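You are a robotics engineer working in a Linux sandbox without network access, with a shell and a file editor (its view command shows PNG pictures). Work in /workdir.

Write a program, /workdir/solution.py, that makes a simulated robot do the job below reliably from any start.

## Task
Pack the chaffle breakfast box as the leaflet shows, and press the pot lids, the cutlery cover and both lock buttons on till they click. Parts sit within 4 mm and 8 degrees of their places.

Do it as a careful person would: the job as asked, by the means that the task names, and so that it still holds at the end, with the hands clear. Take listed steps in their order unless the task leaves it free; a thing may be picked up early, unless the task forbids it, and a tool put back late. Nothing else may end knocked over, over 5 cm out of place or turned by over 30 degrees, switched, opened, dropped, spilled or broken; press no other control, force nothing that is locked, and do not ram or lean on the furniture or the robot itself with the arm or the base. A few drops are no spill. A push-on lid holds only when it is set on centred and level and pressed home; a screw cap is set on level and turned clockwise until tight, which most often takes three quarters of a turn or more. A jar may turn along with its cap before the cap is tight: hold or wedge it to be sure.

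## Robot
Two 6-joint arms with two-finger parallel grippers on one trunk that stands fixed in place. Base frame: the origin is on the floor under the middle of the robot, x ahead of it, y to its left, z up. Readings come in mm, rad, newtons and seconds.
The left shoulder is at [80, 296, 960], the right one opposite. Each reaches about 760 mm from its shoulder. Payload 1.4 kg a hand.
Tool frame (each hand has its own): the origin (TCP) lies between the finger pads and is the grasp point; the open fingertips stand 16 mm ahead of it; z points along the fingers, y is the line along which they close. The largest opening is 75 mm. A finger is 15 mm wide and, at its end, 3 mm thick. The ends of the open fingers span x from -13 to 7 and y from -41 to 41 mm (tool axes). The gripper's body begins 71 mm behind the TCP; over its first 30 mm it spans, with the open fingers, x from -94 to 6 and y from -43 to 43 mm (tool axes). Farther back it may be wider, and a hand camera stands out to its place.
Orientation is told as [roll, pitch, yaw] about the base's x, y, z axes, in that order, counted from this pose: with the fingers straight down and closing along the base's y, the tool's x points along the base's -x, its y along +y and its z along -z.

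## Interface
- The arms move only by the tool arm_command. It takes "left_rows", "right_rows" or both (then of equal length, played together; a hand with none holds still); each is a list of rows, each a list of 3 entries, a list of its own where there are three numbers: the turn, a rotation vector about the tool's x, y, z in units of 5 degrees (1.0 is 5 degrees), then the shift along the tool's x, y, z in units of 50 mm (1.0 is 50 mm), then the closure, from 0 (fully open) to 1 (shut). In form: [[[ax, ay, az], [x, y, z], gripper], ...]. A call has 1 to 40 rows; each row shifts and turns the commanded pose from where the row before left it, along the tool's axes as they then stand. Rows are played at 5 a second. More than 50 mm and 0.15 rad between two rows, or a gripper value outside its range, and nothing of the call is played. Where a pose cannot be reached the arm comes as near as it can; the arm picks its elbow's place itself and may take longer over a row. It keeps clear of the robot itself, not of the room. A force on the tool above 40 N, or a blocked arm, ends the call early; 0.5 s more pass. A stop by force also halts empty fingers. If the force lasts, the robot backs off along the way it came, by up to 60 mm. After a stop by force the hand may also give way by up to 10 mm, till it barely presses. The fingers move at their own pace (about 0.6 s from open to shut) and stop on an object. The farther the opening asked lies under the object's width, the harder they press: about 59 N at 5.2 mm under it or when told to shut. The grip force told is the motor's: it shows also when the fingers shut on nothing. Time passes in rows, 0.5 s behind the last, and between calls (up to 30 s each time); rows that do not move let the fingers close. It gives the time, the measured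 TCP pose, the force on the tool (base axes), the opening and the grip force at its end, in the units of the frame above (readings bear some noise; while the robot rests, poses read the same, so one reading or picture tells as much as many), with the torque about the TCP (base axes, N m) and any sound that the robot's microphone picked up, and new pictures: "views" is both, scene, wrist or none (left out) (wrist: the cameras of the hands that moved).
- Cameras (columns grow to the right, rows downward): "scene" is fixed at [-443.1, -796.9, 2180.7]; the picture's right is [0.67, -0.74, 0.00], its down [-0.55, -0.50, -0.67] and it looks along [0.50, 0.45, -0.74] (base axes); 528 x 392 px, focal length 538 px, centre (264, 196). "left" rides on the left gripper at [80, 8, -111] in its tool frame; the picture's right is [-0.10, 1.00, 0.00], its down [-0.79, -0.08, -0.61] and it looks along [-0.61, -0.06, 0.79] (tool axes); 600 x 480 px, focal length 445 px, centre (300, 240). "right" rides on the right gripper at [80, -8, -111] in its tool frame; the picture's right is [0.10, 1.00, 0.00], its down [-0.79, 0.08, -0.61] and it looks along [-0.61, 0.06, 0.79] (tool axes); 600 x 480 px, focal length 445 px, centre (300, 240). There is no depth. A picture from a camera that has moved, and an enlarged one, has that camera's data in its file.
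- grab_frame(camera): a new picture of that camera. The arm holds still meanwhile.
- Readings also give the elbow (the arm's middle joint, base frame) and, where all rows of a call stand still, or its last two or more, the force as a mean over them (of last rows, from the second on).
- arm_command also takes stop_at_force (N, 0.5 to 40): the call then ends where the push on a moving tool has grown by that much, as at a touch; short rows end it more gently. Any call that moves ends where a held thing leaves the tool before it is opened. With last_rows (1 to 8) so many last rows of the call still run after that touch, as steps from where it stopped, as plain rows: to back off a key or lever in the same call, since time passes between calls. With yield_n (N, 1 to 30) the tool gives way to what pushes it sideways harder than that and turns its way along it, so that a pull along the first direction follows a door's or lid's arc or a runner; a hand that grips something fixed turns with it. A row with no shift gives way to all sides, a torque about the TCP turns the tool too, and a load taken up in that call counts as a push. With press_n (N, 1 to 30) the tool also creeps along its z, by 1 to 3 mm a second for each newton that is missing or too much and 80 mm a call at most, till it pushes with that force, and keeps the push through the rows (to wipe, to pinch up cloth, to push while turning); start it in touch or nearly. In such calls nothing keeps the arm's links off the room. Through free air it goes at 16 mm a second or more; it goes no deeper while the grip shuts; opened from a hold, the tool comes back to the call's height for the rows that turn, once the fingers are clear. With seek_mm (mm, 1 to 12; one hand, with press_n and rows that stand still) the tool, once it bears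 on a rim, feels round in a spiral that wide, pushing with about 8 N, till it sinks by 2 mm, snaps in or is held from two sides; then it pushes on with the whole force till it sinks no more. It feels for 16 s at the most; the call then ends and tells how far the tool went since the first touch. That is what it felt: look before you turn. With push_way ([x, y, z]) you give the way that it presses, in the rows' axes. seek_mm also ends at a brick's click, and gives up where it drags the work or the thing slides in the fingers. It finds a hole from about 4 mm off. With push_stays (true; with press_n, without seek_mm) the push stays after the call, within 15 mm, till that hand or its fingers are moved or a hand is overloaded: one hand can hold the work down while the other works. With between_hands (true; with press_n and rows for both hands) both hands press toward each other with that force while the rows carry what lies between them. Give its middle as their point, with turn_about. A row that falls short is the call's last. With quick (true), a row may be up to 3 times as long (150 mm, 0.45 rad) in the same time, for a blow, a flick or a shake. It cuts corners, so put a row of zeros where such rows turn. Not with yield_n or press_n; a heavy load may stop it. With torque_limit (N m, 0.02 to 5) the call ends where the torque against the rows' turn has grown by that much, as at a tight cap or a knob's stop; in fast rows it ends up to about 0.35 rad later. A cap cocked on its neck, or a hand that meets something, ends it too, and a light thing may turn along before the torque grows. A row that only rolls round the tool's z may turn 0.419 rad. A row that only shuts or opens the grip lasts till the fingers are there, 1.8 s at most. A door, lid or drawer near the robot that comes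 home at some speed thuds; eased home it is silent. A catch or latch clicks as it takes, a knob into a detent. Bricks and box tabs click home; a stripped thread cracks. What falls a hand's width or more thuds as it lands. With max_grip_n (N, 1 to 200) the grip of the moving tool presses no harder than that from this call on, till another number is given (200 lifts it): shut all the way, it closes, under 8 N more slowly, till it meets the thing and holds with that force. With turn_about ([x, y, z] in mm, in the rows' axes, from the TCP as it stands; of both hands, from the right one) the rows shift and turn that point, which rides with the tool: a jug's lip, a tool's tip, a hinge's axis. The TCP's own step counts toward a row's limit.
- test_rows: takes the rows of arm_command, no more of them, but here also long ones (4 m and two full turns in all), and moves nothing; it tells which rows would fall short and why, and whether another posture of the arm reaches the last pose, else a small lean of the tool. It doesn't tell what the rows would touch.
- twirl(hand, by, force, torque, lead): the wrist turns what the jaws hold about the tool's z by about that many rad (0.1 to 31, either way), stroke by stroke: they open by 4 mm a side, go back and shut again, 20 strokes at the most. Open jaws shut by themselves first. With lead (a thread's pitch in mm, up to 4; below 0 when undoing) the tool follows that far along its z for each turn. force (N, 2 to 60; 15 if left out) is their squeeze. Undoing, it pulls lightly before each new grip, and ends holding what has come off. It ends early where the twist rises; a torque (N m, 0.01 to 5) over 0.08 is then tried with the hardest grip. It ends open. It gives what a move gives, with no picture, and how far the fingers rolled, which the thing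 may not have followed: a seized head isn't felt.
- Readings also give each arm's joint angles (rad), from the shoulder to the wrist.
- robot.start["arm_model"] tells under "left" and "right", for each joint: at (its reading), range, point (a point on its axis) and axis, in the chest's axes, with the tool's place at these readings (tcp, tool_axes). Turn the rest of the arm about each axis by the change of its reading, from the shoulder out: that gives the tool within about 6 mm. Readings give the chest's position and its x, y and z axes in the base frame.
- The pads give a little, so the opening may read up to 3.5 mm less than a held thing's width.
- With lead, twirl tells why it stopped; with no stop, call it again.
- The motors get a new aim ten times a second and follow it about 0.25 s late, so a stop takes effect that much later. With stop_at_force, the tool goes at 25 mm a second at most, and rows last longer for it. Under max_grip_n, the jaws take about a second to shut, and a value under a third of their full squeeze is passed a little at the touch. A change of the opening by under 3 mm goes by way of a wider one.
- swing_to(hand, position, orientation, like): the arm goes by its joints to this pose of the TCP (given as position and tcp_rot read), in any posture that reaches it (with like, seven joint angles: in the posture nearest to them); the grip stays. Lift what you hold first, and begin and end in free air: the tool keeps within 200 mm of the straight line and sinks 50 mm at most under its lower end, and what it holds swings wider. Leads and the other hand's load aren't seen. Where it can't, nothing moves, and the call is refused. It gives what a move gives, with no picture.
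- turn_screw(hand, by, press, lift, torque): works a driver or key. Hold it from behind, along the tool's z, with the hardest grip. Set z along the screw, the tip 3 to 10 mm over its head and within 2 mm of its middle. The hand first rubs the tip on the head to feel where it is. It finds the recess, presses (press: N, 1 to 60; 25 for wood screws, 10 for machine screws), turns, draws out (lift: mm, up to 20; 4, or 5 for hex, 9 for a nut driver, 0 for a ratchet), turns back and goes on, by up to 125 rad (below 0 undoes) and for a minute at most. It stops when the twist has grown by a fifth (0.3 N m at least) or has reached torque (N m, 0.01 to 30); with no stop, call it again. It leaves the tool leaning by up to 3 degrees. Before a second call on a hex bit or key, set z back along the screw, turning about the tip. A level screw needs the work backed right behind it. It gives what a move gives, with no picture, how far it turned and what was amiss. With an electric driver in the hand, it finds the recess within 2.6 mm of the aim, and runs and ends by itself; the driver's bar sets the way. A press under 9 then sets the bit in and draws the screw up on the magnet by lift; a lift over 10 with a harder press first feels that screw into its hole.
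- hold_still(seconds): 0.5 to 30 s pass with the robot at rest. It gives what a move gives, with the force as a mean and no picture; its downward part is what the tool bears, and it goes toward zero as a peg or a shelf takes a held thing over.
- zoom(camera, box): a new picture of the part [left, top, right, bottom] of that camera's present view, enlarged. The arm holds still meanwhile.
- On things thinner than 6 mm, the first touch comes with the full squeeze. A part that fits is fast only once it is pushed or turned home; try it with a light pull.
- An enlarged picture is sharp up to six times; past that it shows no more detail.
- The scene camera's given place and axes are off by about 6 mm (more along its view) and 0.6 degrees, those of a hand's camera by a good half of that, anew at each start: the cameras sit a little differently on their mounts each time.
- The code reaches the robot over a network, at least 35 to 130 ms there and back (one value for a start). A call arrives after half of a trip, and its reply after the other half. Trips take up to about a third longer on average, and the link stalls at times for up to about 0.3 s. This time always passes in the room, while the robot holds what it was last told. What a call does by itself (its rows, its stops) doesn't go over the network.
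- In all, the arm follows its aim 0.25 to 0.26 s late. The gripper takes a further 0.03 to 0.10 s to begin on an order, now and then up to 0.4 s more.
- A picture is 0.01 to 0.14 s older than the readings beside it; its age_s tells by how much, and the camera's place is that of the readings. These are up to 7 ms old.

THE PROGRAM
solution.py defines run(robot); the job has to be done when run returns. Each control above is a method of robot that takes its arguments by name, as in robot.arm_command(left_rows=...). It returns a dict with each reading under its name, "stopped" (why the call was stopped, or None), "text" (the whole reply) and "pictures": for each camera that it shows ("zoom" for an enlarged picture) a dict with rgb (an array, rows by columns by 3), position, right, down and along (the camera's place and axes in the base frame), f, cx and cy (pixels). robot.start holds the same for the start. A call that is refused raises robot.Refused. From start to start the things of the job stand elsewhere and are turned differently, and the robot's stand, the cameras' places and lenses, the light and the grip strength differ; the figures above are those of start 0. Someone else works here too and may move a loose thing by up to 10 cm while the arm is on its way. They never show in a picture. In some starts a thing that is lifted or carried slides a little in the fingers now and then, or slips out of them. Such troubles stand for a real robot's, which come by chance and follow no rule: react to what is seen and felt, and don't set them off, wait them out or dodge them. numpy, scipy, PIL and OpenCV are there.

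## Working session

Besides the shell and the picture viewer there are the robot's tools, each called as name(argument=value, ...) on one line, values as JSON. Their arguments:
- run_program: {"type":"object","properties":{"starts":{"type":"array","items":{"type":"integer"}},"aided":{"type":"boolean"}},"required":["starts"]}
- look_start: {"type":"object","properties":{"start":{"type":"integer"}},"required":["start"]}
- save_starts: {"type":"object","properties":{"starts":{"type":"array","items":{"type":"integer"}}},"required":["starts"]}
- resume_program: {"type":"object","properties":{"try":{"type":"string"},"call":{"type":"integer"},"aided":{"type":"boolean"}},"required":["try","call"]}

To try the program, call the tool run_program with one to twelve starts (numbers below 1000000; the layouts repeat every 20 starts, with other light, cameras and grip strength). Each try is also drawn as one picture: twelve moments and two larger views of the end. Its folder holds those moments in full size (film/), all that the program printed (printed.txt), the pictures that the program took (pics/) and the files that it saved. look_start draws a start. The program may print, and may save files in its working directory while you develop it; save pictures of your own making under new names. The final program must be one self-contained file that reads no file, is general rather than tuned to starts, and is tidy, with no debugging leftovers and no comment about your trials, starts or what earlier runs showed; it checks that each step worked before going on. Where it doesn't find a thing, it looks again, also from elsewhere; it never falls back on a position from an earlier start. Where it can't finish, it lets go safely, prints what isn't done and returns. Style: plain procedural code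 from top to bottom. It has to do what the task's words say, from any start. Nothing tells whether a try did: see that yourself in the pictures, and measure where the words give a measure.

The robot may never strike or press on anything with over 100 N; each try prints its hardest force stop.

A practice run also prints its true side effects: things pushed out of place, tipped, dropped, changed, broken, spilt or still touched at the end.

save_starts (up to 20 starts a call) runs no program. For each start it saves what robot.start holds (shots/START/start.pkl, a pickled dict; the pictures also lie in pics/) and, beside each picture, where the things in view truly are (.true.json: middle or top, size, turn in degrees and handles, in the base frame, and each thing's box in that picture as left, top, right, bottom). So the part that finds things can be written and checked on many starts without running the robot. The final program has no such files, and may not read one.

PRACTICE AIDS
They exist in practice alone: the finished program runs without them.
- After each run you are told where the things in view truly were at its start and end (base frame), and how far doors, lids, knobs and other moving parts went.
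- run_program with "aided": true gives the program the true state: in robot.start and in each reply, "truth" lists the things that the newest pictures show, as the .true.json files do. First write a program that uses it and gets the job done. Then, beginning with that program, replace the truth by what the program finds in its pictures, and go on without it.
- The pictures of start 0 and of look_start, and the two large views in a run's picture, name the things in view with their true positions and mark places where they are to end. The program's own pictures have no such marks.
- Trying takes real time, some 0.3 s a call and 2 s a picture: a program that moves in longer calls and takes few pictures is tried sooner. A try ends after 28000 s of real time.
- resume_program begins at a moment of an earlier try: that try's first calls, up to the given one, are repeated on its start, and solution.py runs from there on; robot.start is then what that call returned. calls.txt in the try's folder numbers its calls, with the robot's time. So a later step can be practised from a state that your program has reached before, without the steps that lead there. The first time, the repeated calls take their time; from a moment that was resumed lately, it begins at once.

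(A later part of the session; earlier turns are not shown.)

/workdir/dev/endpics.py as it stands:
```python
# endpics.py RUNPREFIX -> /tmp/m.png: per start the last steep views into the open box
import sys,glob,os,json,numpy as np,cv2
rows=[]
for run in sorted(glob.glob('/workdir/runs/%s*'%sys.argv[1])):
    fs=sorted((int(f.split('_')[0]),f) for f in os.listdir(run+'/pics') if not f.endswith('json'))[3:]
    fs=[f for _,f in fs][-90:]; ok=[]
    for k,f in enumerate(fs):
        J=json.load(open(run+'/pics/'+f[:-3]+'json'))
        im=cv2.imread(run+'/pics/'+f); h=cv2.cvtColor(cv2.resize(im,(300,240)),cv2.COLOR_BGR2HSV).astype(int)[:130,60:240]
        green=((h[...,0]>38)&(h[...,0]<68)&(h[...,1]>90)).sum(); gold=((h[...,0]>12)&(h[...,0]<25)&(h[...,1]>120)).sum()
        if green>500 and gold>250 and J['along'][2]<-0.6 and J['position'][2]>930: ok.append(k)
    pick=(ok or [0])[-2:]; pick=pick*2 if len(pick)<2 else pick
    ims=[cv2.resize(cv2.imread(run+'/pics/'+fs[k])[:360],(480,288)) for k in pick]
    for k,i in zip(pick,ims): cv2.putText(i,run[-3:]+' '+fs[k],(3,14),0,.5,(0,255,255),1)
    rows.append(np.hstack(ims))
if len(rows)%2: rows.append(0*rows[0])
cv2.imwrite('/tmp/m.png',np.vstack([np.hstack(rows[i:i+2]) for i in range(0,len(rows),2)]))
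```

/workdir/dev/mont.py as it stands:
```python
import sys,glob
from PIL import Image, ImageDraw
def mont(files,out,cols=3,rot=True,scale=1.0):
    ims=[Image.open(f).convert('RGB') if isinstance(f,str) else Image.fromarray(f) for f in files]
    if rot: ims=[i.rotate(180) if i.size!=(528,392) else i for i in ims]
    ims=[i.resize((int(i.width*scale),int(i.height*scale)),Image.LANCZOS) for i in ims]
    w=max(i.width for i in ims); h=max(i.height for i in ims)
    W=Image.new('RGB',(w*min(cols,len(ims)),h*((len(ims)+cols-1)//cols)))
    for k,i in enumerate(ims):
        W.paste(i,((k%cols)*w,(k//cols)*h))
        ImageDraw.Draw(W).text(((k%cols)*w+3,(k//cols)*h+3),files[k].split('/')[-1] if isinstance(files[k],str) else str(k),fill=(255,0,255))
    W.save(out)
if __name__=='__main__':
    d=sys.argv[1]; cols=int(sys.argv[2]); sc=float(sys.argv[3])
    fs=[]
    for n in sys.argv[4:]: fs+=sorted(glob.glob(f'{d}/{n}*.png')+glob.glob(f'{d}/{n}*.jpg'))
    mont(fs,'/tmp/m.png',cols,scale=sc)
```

```bash
cd /workdir; cat src/d_space.py; grep -n "def plan_handover" -A60 src/h_grips.py
```

```text
# ---------------------------------------------------------------- free space

TABLE = 740.
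ORIGIN = np.array([100., -1000.])
MAP_SIZE = (900, 1800)
MARGINS = (1, 2, 4, 7, 12)
PARTS = []


def cells(points):
    ij = (points[..., :2] - ORIGIN).astype(np.int32)
    return np.clip(ij[..., 0], 0, MAP_SIZE[0] - 1), np.clip(ij[..., 1], 0, MAP_SIZE[1] - 1)


def stamp(heights, solids):
    """Raises a height map to the tops of solids."""
    for planes, corners in solids:
        i, j = cells(np.array([corners.min(0) - 10, corners.max(0) + 10]))
        x, y = np.ogrid[i[0]:i[1] + 1, j[0]:j[1] + 1]
        a, b, c, d = planes.T[:, :, None, None].astype(np.float32)
        c = np.where(abs(c) < 1e-4, np.float32(1e-4), c)
        z = -(a * (x + ORIGIN[0] + 0.5).astype(np.float32) + (b * (y + ORIGIN[1] + 0.5) + d).astype(np.float32)) / c
        up = c[:, 0, 0] > 0
        top = z[up].min(0)
        window = heights[i[0]:i[1] + 1, j[0]:j[1] + 1]
        np.maximum(window, np.where(top > z[~up].max(0), top, 0), out=window)


def standing(without=()):
    return [p for p in PARTS if p['pose'] is not None and not p['hand'] and not any(p is w for w in without)]


def relief(without=(), extra=()):
    """Height maps of all that stands on the table, one for each margin that may be kept from it."""
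    things = np.zeros(MAP_SIZE, np.float32)
    for part in standing(without):
        stamp(things, moved(part['pose'], KINDS[part['kind']]['solids']))
    stamp(things, extra)
    return [cv2.dilate(np.maximum(things + 0.5 * m, WORLD['fixtures']), np.ones((2 * m + 1, 2 * m + 1), np.uint8))
            for m in MARGINS]


def finger_cloud():
    """Points on both shut fingers, and the side that each belongs to."""
    points = []
    for z in np.r_[16:-20:-4, -20:-72:-6]:
        x0, x1, thick = (np.interp(-z, -FINGER[:, 0], FINGER[:, k]) for k in (1, 2, 3))
        xs = np.linspace(x0, x1, 4 if z == 16 else 3)
        points += [(x, s * y, z, s) for s in (1, -1) for x in xs for y in (0, thick)]
    return np.array(points)


def block_cloud(corners, spacing):
    low, high = corners.min(0), corners.max(0)
    points = np.array(list(itertools.product(*(np.linspace(a, b, int((b - a) / spacing) + 2) for a, b in zip(low, high)))))
    return points[((points == low) | (points == high)).sum(1) > 1]


FINGER_CLOUD = finger_cloud()
BODY_CLOUD = np.vstack([block_cloud(corners, 16) for corners in BODY + CAMERA])
EDGE_CLOUDS = {name: np.vstack([block_cloud(corners, 20) for corners, colour in shape['outlines'] if colour])
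               if shape['size'][0] > 100 else shape['cloud'] for name, shape in KINDS.items()}


def fingers(opening):
    return FINGER_CLOUD[:, :3] + FINGER_CLOUD[:, 3:] * [0, opening / 2, 0]


def over_cells(tools, points, openings=0.):
    """For points that ride with tools, their heights and their cells in the flattened map. A fourth column tells the finger."""
    rows = np.concatenate([tools[:, :3, :3], tools[:, :3, 1:2] * np.reshape(openings, (-1, 1, 1)) / 2, tools[:, :3, 3:]], -1)
    rows[:, :2, 4] -= ORIGIN
    columns = np.c_[points, np.zeros((len(points), 4 - points.shape[1])), np.ones(len(points))].astype(np.float32)
    x, y, z = (rows[:, k].astype(np.float32) @ columns.T for k in range(3))
    return z, x.astype(np.int32) * MAP_SIZE[1] + y.astype(np.int32)


def above(tools, points, heights):
    z, cell = over_cells(tools, points)
    return (z - heights.take(cell, mode='clip')).min(1)


def clearance(tools, openings, maps):
    """For each tool pose, how many of the margins the hand keeps; 0 where it collides."""
    level = np.zeros(len(tools), int)
    for first in range(0, len(tools), 1000):
        some = np.arange(first, min(first + 1000, len(tools)))
        z, cell = over_cells(tools[some], FINGER_CLOUD, openings[some])
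        for heights in maps:
            free = (z > heights.take(cell, mode='clip')).all(1)
            if heights is maps[0]:
                free[free] = above(tools[some[free]], BODY_CLOUD, maps[3]) > 4
            some, z, cell = some[free], z[free], cell[free]
            level[some] += 1
    return level


ARM_BALLS = np.array([(1, 0, 0, z, 48) for z in (0, 90, 180, 264)] + [(2, x, 0, 57, 52) for x in (60, 120, 185, 252)]
                     + [(3, 60, 0, -72, 44), (4, 0, 0, 0, 42),
                        (6, -44, 0, -125, 36), (6, -44, 30, -78, 52), (6, -44, -30, -78, 52),
                        (6, -22, 25, -30, 36), (6, -22, -25, -30, 36), (6, 0, 25, 0, 22), (6, 0, -25, 0, 22),
                        (6, 86, 0, -120, 26), (6, 35, 0, -120, 26)], float)


def balls(hand, q):
    F = links(hand, q)
    return np.stack([apply(F[int(b[0])], [b[1:4]])[..., 0, :] for b in ARM_BALLS], -2)


def body_gap(hand, q):
    """How far the hand is from where it would meet its own upper arm, the arms' plate or the trunk."""
    centres = balls(hand, q)[..., 9:, :]
    along = apply(inverse(links(hand, q)[1]), centres)
    gaps = [norm(along - np.clip(along, 0, [0, 0, 264])) - 50,
            norm(np.maximum(centres[..., ::2] - [150, 890], 0)) - 8,
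            norm(np.maximum(abs(centres[..., :2]) - [90, 130], 0))]
    return (np.min(gaps, 0) - ARM_BALLS[9:, 4]).min(-1)


def carried(hand):
    """Points along the edges of the part in the hand, in the tool frame."""
    part = ARMS[hand]['part']
    return apply(part['grasp'], EDGE_CLOUDS[part['kind']]) if part else np.zeros((0, 3))


def arm_gap(hand, q, other_q=None):
    """The distance between the arms, with what they hold, for each set of joint angles."""
    clouds = []
    for h, angles in ((hand, q), (OTHER[hand], true_joints(OTHER[hand]) if other_q is None else other_q)):
        load = carried(h)
        load = load[::len(load) // 24 + 1]
        clouds.append((np.concatenate([balls(h, angles), apply(links(h, angles)[6], load)], -2),
                       np.r_[ARM_BALLS[:, 4], np.full(len(load), 15.)]))
    (a, ra), (b, rb) = clouds
    return (norm(a[..., :, None, :] - b[..., None, :, :]) - ra[:, None] - rb).min((-1, -2))


def headroom(hand, q, maps):
    """How far the arm and its load stay above the things on the table."""
    cloud = np.vstack([BODY_CLOUD, fingers(ARMS[hand]['opening']), carried(hand)])
    wrist = balls(hand, q)[:, 6:10] - [0, 0, 40]
    return np.minimum(above(links(hand, q)[6], cloud, maps[-1]), (wrist[..., 2] - maps[-1][cells(wrist)]).min(1))


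def raised(hand, q, height):
    """Joint angles with the tool lifted, and drawn back where it would be out of reach."""
    tool = links(hand, q)[6]
    inward = unit(shoulder(hand)[:2] - tool[:2, 3])
    for back in (0, 10, 25, 50, 90):
        new = solve_joints(hand, shift(*(inward * back), height) @ tool)
        new[3] = min(new[3], HIGH[3] - 0.02 + ARMS[hand]['errors'][9])
        if joint_room(hand, new) > 0:
            return new
    return q


def home(hand):
    s = SIDE[hand]
    return solve_joints(hand, shift(290, 440 * s, 950) @ about(2, 0.55 * s) @ about(1, np.pi - 0.1))


def route(hand, goal, maps):
    """A way for the joints that passes over everything, or None. An open pot is kept level.

    Where an end of it is close to something, the way may be as close, but it dips into the margins only near that end.
    """
    start, part = true_joints(hand), ARMS[hand]['part']
    full, ends = bool(part) and KINDS[part['kind']].get('full', False), np.array([start, goal])

    def gaps(q):
        lean = np.arccos(np.clip((links(hand, q)[6] @ part['grasp'])[:, 2, 2], -1, 1)) / DEG if full else np.zeros(len(q))
        return np.c_[headroom(hand, q, maps), arm_gap(hand, q), body_gap(hand, q), 12 - lean]

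    def free(q):
        away = norm(links(hand, q)[6][:, None, :3, 3] - links(hand, ends)[6][:, :3, 3])
        found = gaps(q)
        return (found >= least.min(0)).all() and (found[:, 0] >= np.minimum((least[:, 0] + 0.25 * away).min(1), 0)).all()
    least = np.minimum([10, 25, 0, 0], gaps(ends) - [1, 4, 1, 3])
    ways = [[start, goal]]
    for height in (25, 55, 90, 140):
        a, b = raised(hand, start, height), raised(hand, goal, height)
        ways += [[start, b, goal], [start, a, goal], [start, a, b, goal]]
    a, b = solve_joints(hand, links(hand, ends)[6] @ shift(z=-70))
    ways += [way for way in ([start, b, goal], [start, a, goal], [start, a, b, goal]) if joint_room(hand, np.array(way[1:-1])).min() > 0]
    back = start + (home(hand) - start) * [1, 0, 0, 0, 0, 0]
    ways += [[start, via, raised(hand, goal, 70), goal] for via in (back, (start + home(hand)) / 2)]
    ways += [[start, raised(hand, start, 70), home(hand), raised(hand, goal, 70), goal]]
    for direct, way in itertools.product((True, False) if full else (False, True), ways):
        if direct:
            tools = links(hand, way)[6]
            way = np.vstack([start] + [straight(hand, a, b)[1:] for a, b in zip(tools, tools[1:])])
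            if joint_room(hand, way[1:]).min() < -0.01 or abs(np.diff(way, axis=0)).max() > 1:
                continue
        if free(in_rows(hand, way, 0.3)):
            return list(way)
    return None


def stand_aside(hand):
    """Takes a hand out of the middle; what it holds keeps its lean."""
    maps, goal = relief(), home(hand)
    if ARMS[hand]['part']:
        tools = about(2, SIDE[hand] * (true_joints(hand)[0] - goal[0]) + RANDOM.normal(size=300) * 0.3) @ tool_pose(hand)
        tools[:, :3, 3] = RANDOM.uniform([300, 380, 850], [450, 520, 980], (300, 3)) * [1, SIDE[hand], 1]
        q = solve_joints(hand, tools)
        q = q[joint_room(hand, q) > 0.05]
        q = q[(headroom(hand, q, maps) > 20) & (body_gap(hand, q) > 5)]
        goal = min(q, key=lambda angles: norm(angles - goal), default=true_joints(hand))
    travel(hand, goal, maps)


def make_way(hand, q):
    """Takes the other arm aside if it is idle and close to joint angles that this one is about to take."""
    if not ARMS[OTHER[hand]]['part'] and arm_gap(hand, q).min() < 22:
        with contextlib.suppress(Setback):
            stand_aside(OTHER[hand])


def travel(hand, goal, maps=None, rest=0, again=True):
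    """Brings an arm to true joint angles through free air; the other arm makes way if need be.

    An arm that is or was nearly stretched takes longer to come to rest.
    """
    maps, other, loaded = maps or relief(), OTHER[hand], bool(ARMS[hand]['part'])
    may_yield = norm(true_joints(other) - home(other)) > 0.1 and norm(goal - home(hand)) > 0 and not ARMS[other]['part']
    way = None if may_yield and arm_gap(hand, goal) < 30 else route(hand, goal, maps)
    if way is None and may_yield:
        travel(other, home(other), maps)
        way = route(hand, goal, maps)
    if way is None:
        raise Setback(f'no free way for the {hand} arm')
    stretched = min(q[2] for q in way) < 0.95
    way = np.clip([ARMS[hand]['aim']] + [read_joints(hand, q) + ARMS[hand]['sag'] for q in way[1:]], LOW - [0, 0, 0.03, 0, 0, 0], HIGH)
    send(hand, in_rows(hand, way, 0.7 if loaded or stretched else 1., loaded or stretched), rest * (7 if stretched else 1))
    if again and not in_step(hand):
        travel(hand, goal, maps, rest, False)
308:def plan_handover(hand, name, given, taken, maps):
309-    """The best pair of grips for giving and for taking a part, with the part's pose in the air; None if there is none."""
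310-    given, other, shape = varied(given, 50), OTHER[hand], KINDS[name]
311-    taken = varied(taken, 4000 // (len(given['mark']) + 4))
312-    turns = shape['alike'][::9 if shape['spin'] is not None else 1]
313-    taken = together(*[{**taken, 'grip': turn @ taken['grip']} for turn in turns])
314-    radii, giver, gaps = HAND_BALLS[:, 3], hand_balls(given['grip'], given['width']).astype(np.float32), np.inf
315-    for back in (0, 25):
316-        taker = hand_balls(taken['grip'] @ shift(z=-back), taken['width'] + 18).astype(np.float32)
317-        gaps = np.minimum(gaps, [(norm(taker[:, :, None] - each) - radii[:, None] - radii).min((1, 2)) for each in giver])
318-        body = (norm(taker[:, 10:, None] - shape['cloud']) - radii[10:, None]).min((1, 2))
319-        gaps = np.where(body > 0, gaps, -1)
320-    marks = np.where(gaps > 3, given['mark'][:, None] + taken['mark'] + np.minimum(gaps, 12) / 6, -np.inf)
321-    for _ in range(12):
322-        i, j = np.unravel_index(marks.argmax(), marks.shape)
323-        if not np.isfinite(marks[i, j]):
324-            break
325-        poses = shift(*RANDOM.uniform([300, -160, TABLE + 110], [480, 160, TABLE + 240], (12000, 3)).T)
326-        poses[:, :3, :3] = Rotation.from_quat(RANDOM.normal(size=(len(poses), 4))).as_matrix()
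327-        ease = np.ones(len(poses))
328-        for h, tool, spare in ((hand, given['grip'][i], 5), (other, taken['grip'][j], 30)):
329-            for back in (0, backing(name, tool) + spare):
330-                ease = np.minimum(ease, comfort(h, poses @ tool @ shift(z=-back)))
331-                poses, ease = poses[ease > 0.5], ease[ease > 0.5]
332-        q, other_q = solve_joints(hand, poses @ given['grip'][i]), solve_joints(other, poses @ taken['grip'][j])
333-        a, b = balls(hand, q), balls(other, other_q)
334-        apart = norm(a[:, :, None] - b[:, None]) - ARM_BALLS[:, 4:] - ARM_BALLS[:, 4]
335-        room = np.min([apart[:, :10].min((1, 2)), apart[:, :, :10].min((1, 2)), body_gap(hand, q) + 10, body_gap(other, other_q) + 10,
336-                       arm_gap(other, other_q, home(hand)) - 30, headroom(hand, q, maps), headroom(other, other_q, maps),
337-                       above(poses, EDGE_CLOUDS[name], maps[-1])], 0)
338-        if (room > 20).any():
339-            worth = np.where(room > 20, ease + np.minimum(room, 50) / 50 - (poses[:, 2, 3] - TABLE) / 150, -np.inf)
340-            return dict(given=some_of(given, [i]), taken=some_of(taken, [j]), pose=poses[worth.argmax()], mark=marks[i, j])
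341-        marks -= 0.3 * np.outer(given['grip'][:, :3, 2] @ given['grip'][i, :3, 2] > 0.95, taken['grip'][:, :3, 2] @ taken['grip'][j, :3, 2] > 0.95)
342-        marks[i, j] = -np.inf
343-    return None
```

```bash
cd /workdir; ls runs | tail -10; ls runs/041_start233; sed -n 380,410p runs/041_start233/calls.txt | cut -c1-400; cat runs/041_start233/printed.txt | head -40; ls runs/041_start233/pics | tail -60
```

```text
040_start218
040_start219
041_start220
041_start221
041_start222
041_start228
041_start233
041_start234
041_start236
041_start237
calls.txt
film
film.png
pics
printed.txt
solution.py
380 511.3 s arm_command
381 512.7 s arm_command
382 514.3 s arm_command
383 514.4 s grab_frame
384 514.4 s grab_frame
385 514.5 s grab_frame
386 515.7 s arm_command
387 519.4 s arm_command
388 523.5 s arm_command
389 525.9 s arm_command
390 525.9 s grab_frame
391 526.0 s grab_frame
392 527.7 s arm_command
393 530.0 s arm_command
394 535.6 s arm_command
395 541.1 s arm_command
396 546.7 s arm_command
397 548.5 s arm_command
398 549.2 s swing_to
399 550.2 s arm_command
400 554.5 s arm_command
401 556.2 s arm_command
402 557.6 s arm_command
403 558.4 s swing_to
404 559.7 s arm_command
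405 562.1 s arm_command
406 562.1 s grab_frame
407 563.5 s arm_command
408 563.5 s grab_frame
409 565.7 s arm_command
410 565.8 s grab_frame
trying again at 162 s, because the fingers met something beside the pot lid
trying again at 549 s, because the left arm stopped: stopped in row 7 (left hand): the force on the tool passed its limit at 42 N (the readings are from after the stop) (hand on the other arm); the commanded pose is now the measured one
trying again at 568 s, because no hand can get hold of the short divider
trying again at 578 s, because no hand can get hold of the short divider
trying again at 585 s, because no hand can get hold of the short divider
trying again at 592 s, because no hand can get hold of the short divider
trying again at 599 s, because no hand can get hold of the short divider
trying again at 605 s, because no hand can get hold of the short divider
trying again at 611 s, because no hand can get hold of the short divider
trying again at 618 s, because no hand can get hold of the short divider
stopped, because no hand can get hold of the short divider
packed: long divider 1.0 mm/0 deg, short divider 0.5 mm/0 deg
not done: short divider, sausage, sausage, ice pack, chaffle, chaffle, chaffle, chaffle, syrup pot, cheese pot, pot lid, pot lid, lid, button, button, fork, spoon, cover
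461_right.json
461_right.png
463_right.json
463_right.png
467_right.json
467_right.png
469_right.json
469_right.png
471_right.json
471_right.png
473_right.json
473_right.png
475_right.json
475_right.png
477_right.json
477_right.png
479_right.json
479_right.png
481_right.json
481_right.png
483_right.json
483_right.png
485_right.json
485_right.png
487_right.json
487_right.png
489_right.json
489_right.png
491_right.json
491_right.png
493_right.json
493_right.png
495_right.json
495_right.png
497_right.json
497_right.png
499_right.json
499_right.png
501_right.json
501_right.png
504_right.json
504_right.png
506_right.json
506_right.png
508_right.json
508_right.png
510_right.json
510_right.png
512_right.json
512_right.png
514_right.json
514_right.png
516_right.json
516_right.png
518_right.json
518_right.png
520_right.json
520_right.png
522_right.json
522_right.png
```

```bash
cd /workdir; python3 dev/endpics.py 041
```

```text
(no output)
```

View /tmp/m.png

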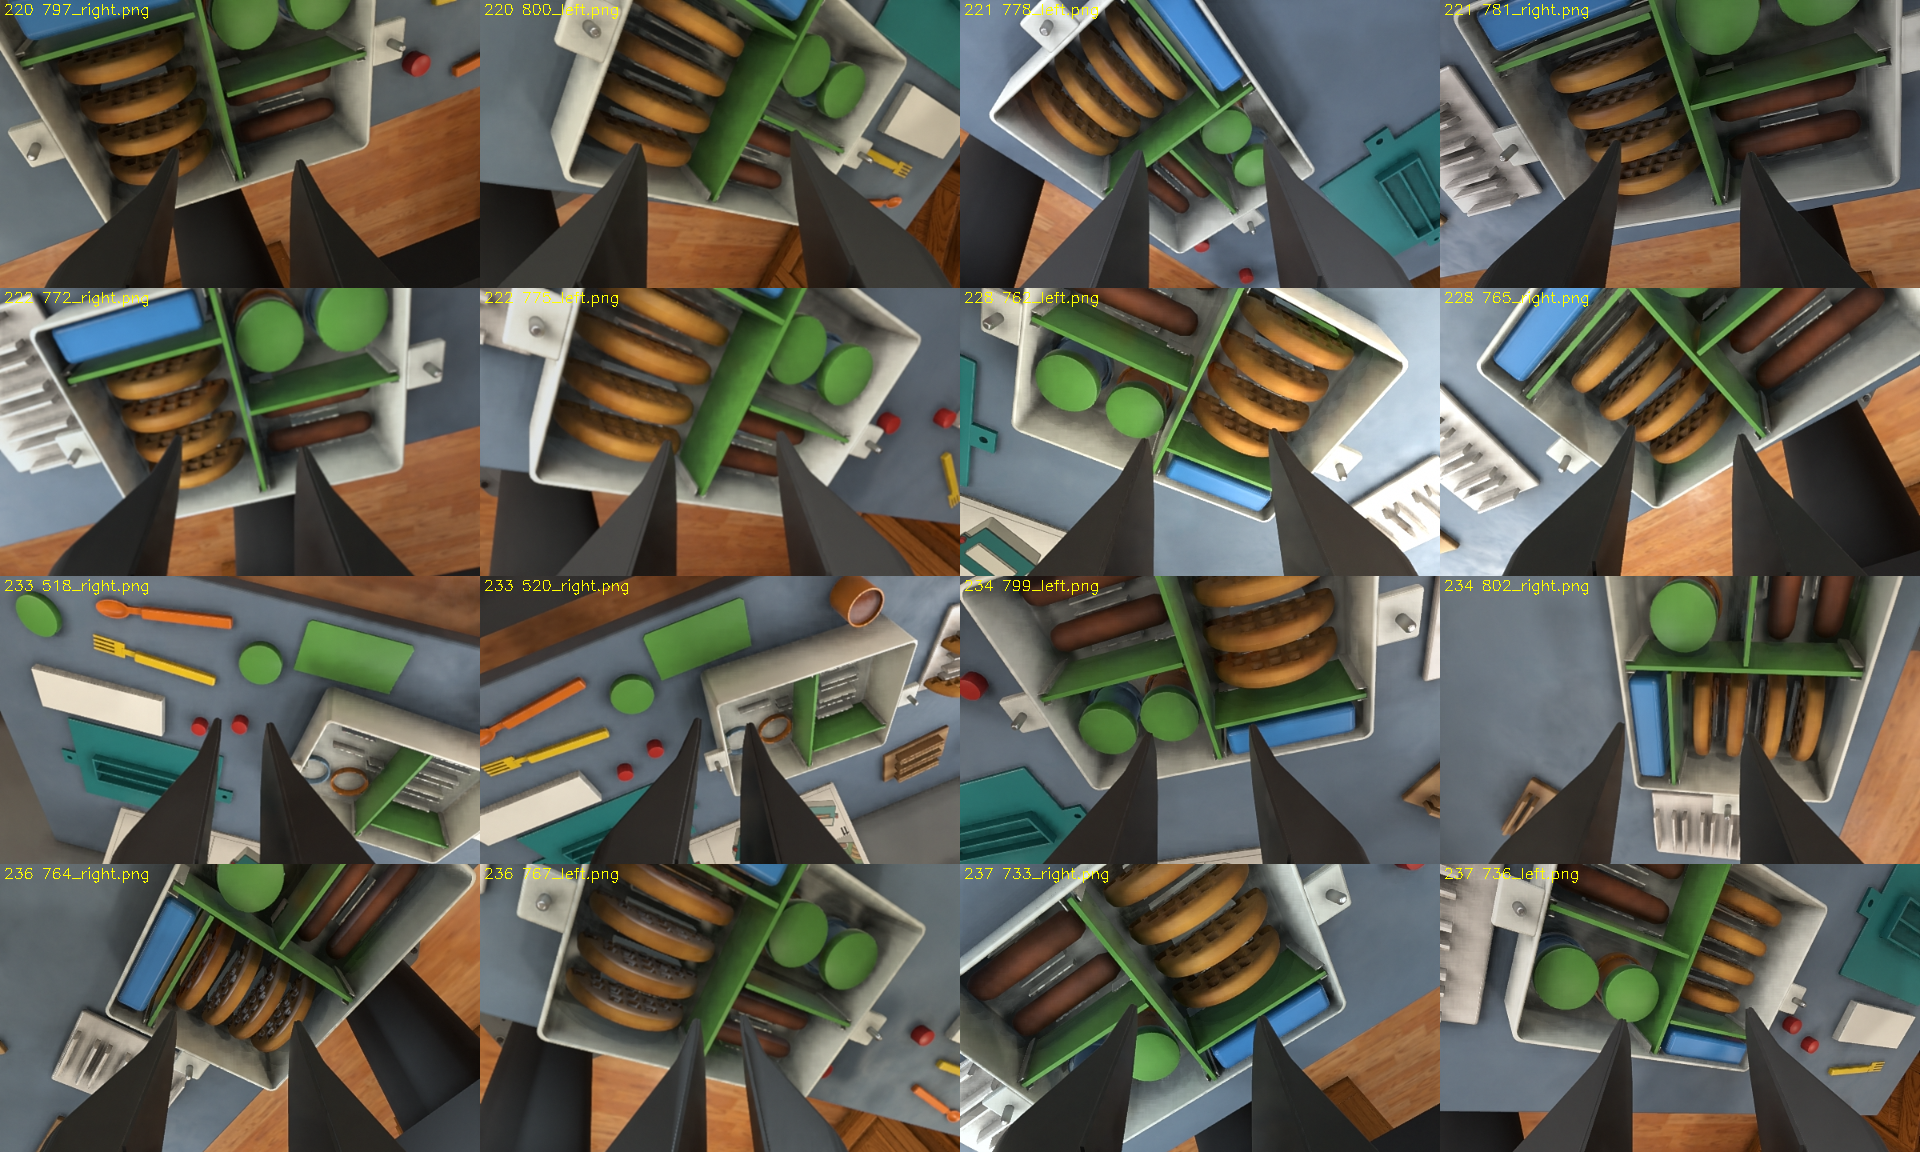

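```bash
cd /workdir; cat dev/pm.py; cat dev/u.py; ls runs/041_start233/film; ls runs/041_start233/pics | grep json | awk -F_ '$1>=380 && $1<=412' | tr '\n' ' '; cat runs/041_start233/pics/$(ls runs/041_start233/pics | grep json | awk -F_ '$1>=385' | head -1)
```

```text
# pm.py RUN t0 t1 [cols] -> montage of program pictures between sim times
import sys,os,json,glob,re
from PIL import Image,ImageDraw
run=glob.glob(f'/workdir/runs/*{sys.argv[1]}')[-1]
a,b=float(sys.argv[2]),float(sys.argv[3]); cols=int(sys.argv[4]) if len(sys.argv)>4 else 4
T={int(l.split()[0]):float(l.split()[1]) for l in open(run+'/calls.txt')}; T[0]=0
files=sorted((int(f.split('_')[0]),f) for f in os.listdir(run+'/pics') if not f.endswith('json'))
shots=[float(l.split()[1]) for l in open(run+'/calls.txt') if l.split()[3] in('grab_frame','zoom')]
sel=[(f,n,t) for (n,f),t in zip(files[3:],shots) if a<=t<=b]
w=1400//cols; h=w*4//5
M=Image.new('RGB',(w*cols,h*((len(sel)+cols-1)//cols)))
for k,(f,n,t) in enumerate(sel):
    im=Image.open(run+'/pics/'+f).convert('RGB').resize((w,h)); ImageDraw.Draw(im).text((4,4),f'{f} t={t}',fill=(255,255,0)); M.paste(im,(k%cols*w,k//cols*h))
M.save('/tmp/m.png'); print([s[0] for s in sel])
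import os; os.environ['OMP_NUM_THREADS']='1'; os.environ['OPENBLAS_NUM_THREADS']='1'
import core
from core import *
import pickle,time
from mont import mont
cv2.setNumThreads(1)
np.set_printoptions(precision=2, suppress=True, linewidth=200)
def reset():
    SPOTS.clear(); ARMS.clear(); SIGHTINGS.clear(); PARTS.clear(); WORLD.clear()
    for h in SIDE: ARMS[h]=dict(slack=np.zeros(6),errors=ERROR_MEANS.copy(),casts=[],sag=np.zeros(6),closure=0.,part=None); set_errors(h,ERROR_MEANS.copy())
    WORLD.update(time=0.,heard=0,box=dict(kind='box',pose=None,hand=None))
def rgb_of(view): return view['rgb'] if 'rgb' in view else np.clip((view['soft']/512)**2-4,0,255).astype(np.uint8)
def draw(view,items,s=1.,im=None,blockers=()):
    if im is None: im=cv2.resize(rgb_of(view),None,fx=s,fy=s,interpolation=cv2.INTER_CUBIC)
    for shape,pose,*col in items:
        P=outline(view,pose,shape,list(blockers),3)
        for p in linearised(view,pose,P)[0]: cv2.circle(im,tuple(int(round(a)) for a in ((p+.5)*s-.5)*16),10,col[0] if col else (255,0,255),-1,cv2.LINE_AA,4)
    return im
LOG=[]
def log(*a):
    with open('log.txt','a') as f: print('%6.1f #%d'%(WORLD.get('t') or 0,len(LOG)),*a,file=f)
def record(keep=True):
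    """log every picture (png) with arm states and truth"""
    orig=core.make_view; oread=core.read
    def rd(reply):
        if 'truth' in reply: WORLD['truth']=reply['truth']
        WORLD['t']=reply.get('t',WORLD.get('t'))
        return oread(reply)
    def mv(hand,pic):
        v=orig(hand,pic); v['n']=len(LOG)
        e=dict(hand=hand,f=pic['f'],cx=pic['cx'],cy=pic['cy'],png=cv2.imencode('.png',pic['rgb'],[cv2.IMWRITE_PNG_COMPRESSION,1])[1],states=v['states'],truth=WORLD.get('truth'),tag=WORLD.get('tag'),t=WORLD.get('t'))
        LOG.append(None)
        with open('views.pkl','ab') as f: pickle.dump(e,f)
        return v
    core.make_view=mv; core.read=rd
def entries(d):
    out=[]
    with open(d+'/views.pkl','rb') as f:
        while True:
            try: out.append(pickle.load(f))
            except EOFError: return out
def view_of(e):
    for h,(q,sl,o) in e['states'].items(): ARMS[h].update(q=q,slack=sl,opening=o)
    rgb=cv2.imdecode(e['png'],1); v=core.make_view(e['hand'],dict(rgb=rgb,f=e['f'],cx=e['cx'],cy=e['cy'])); v['rgb']=rgb
    return v
def save_state(name='state.pkl'):
    pickle.dump((ARMS,{k:v for k,v in WORLD.items() if k!='robot'},PARTS,SIGHTINGS,SPOTS),open(name,'wb'))
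def load_state(name):
    a,w,p,s,*sp=pickle.load(open(name,'rb')); ARMS.clear(); ARMS.update(a); WORLD.update(w); PARTS[:]=p; SIGHTINGS[:]=s
    for h,a in ARMS.items(): a.setdefault('shunned',[]); set_errors(h,np.r_[a['errors'],np.zeros(35-len(a['errors']))])
    if sp: SPOTS[:]=sp[0]
    else: SPOTS[:]=WORLD.pop('spots'); SIGHTINGS[:]=[(h,q,sl,[(k,seen,spread)]) for h,q,sl,k,seen,spread in s]
def show_cal():
    for h,a in ARMS.items(): e=a['errors']; print(h,sum(s[0]==h for s in SIGHTINGS),e[:3],*np.degrees(e[3:6])[None],*np.degrees(e[6:30]).reshape(-1,6),e[30:])
def residuals():
    R=[]
    for hand,q,slack,things in SIGHTINGS:
        C=camera_model(hand,q,slack)[0]
        for k,seen,spread in things:
            m=inverse(seen)@inverse(C)@SPOTS[k]; a=seen[:3,3]; b=(inverse(C)@SPOTS[k])[:3,3]
            R.append(np.r_[norm(np.cross(unit(a),b)),unscrew(m)@np.linalg.solve(spread,unscrew(m)),k])
    return np.array(R)
NAMES={'breakfast box':'box','chaffle half':'chaffle','sausage link':'sausage','cream cheese pot':'cheese pot','breakfast box lid':'lid','travel fork':'fork','travel spoon':'spoon','lock button':'button','cutlery cover':'cover'}
def truth_of(E):
    T=[]
    for e in E:
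        for t in e['truth'] or []:
            T=[o for o in T if not(o['name']==t['name'] and norm(np.array(o['centre'])-t['centre'])<12)]+[t]
    return T
def truth_poses(T,box=None):
    b=[t for t in T if t['name']=='breakfast box'][-1]
    G=(WORLD['box']['pose'] if box is None else box)@inverse(shift(*b['centre'][:2],740)@about(2,b['yaw']*DEG))
    G=shift(*(apply(G,[b['centre']])[0,:2]-b['centre'][:2]),0)
    return [(NAMES.get(t['name'],t['name']),G@shift(*t['centre'])@about(2,t['yaw']*DEG)@shift(*-KINDS[NAMES.get(t['name'],t['name'])]['middle']),t) for t in T if NAMES.get(t['name'],t['name']) in KINDS]
RUNS=sorted(__import__('glob').glob('/workdir/runs/009_start*')+__import__('glob').glob('/workdir/runs/013_start*'))
def recal(d):
    reset(); load_state(d+'/state.pkl'); E=entries(d); old=list(SIGHTINGS); SIGHTINGS.clear()
    for e in E:
        m=[s for s in old if s[0]==e['hand'] and norm(s[1]-e['states'][e['hand']][0])<1e-6]
        if m and e['tag'] in('find','cal'):
            v=view_of(e); k,seen,_=m[0][3][0]
            note_sightings(v,{k:track(KINDS['box'],v['pose']@seen,alone(v),weights(10,10,10,2,2,2),(4,3,2,2,2))})
    calibrate(6); WORLD['box']['pose']=SPOTS[-1]; PARTS[:]=[WORLD['box']]; save_state(d+'/state2.pkl')
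def crops(V,point,half=60,items=(),colour=None,n=4,size=240):
    out=[]
    for v in best_views(V,np.array(point,float),n):
        X=apply(inverse(v['pose']),[point])[0]; u=pixels(v,X); w=half*v['f']/X[2]; s=size/2/w
        M=np.float32([[s,0,size/2-s*u[0]],[0,s,size/2-s*u[1]]]); im=cv2.warpAffine(rgb_of(v),M,(size,size),flags=cv2.INTER_CUBIC)
        for shape,pose,*col in items:
            P=outline(v,pose,shape,[],5/s)
            for p in linearised(v,pose,P)[0]: cv2.circle(im,tuple(int(round(a)) for a in (M[:,:2]@p+M[:,2])*16),10,col[0] if col else (255,0,255),-1,cv2.LINE_AA,4)
        out.append(im)
        if colour: out.append(cv2.warpAffine(np.dstack([(colour_map(v,colour)*255).astype(np.uint8)]*3),M,(size,size)))
    return out+[np.zeros((size,size,3),np.uint8)]*(n*(1+bool(colour))-len(out))
00_0s.png
01_26s.png
02_52s.png
03_93s.png
04_124s.png
05_156s.png
06_195s.png
07_243s.png
08_302s.png
09_418s.png
10_519s.png
11_629s.png
386_left.json 387_right.json 408_left.json 409_right.json 412_left.json {"position": [355.1, 167.5, 1011.9], "right": [0.1597, 0.67, -0.7249], "down": [0.7996, 0.343, 0.493], "along": [0.579, -0.6583, -0.481], "f": 445.2, "cx": 300.0, "cy": 240.0, "age_s": 0.026}
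```

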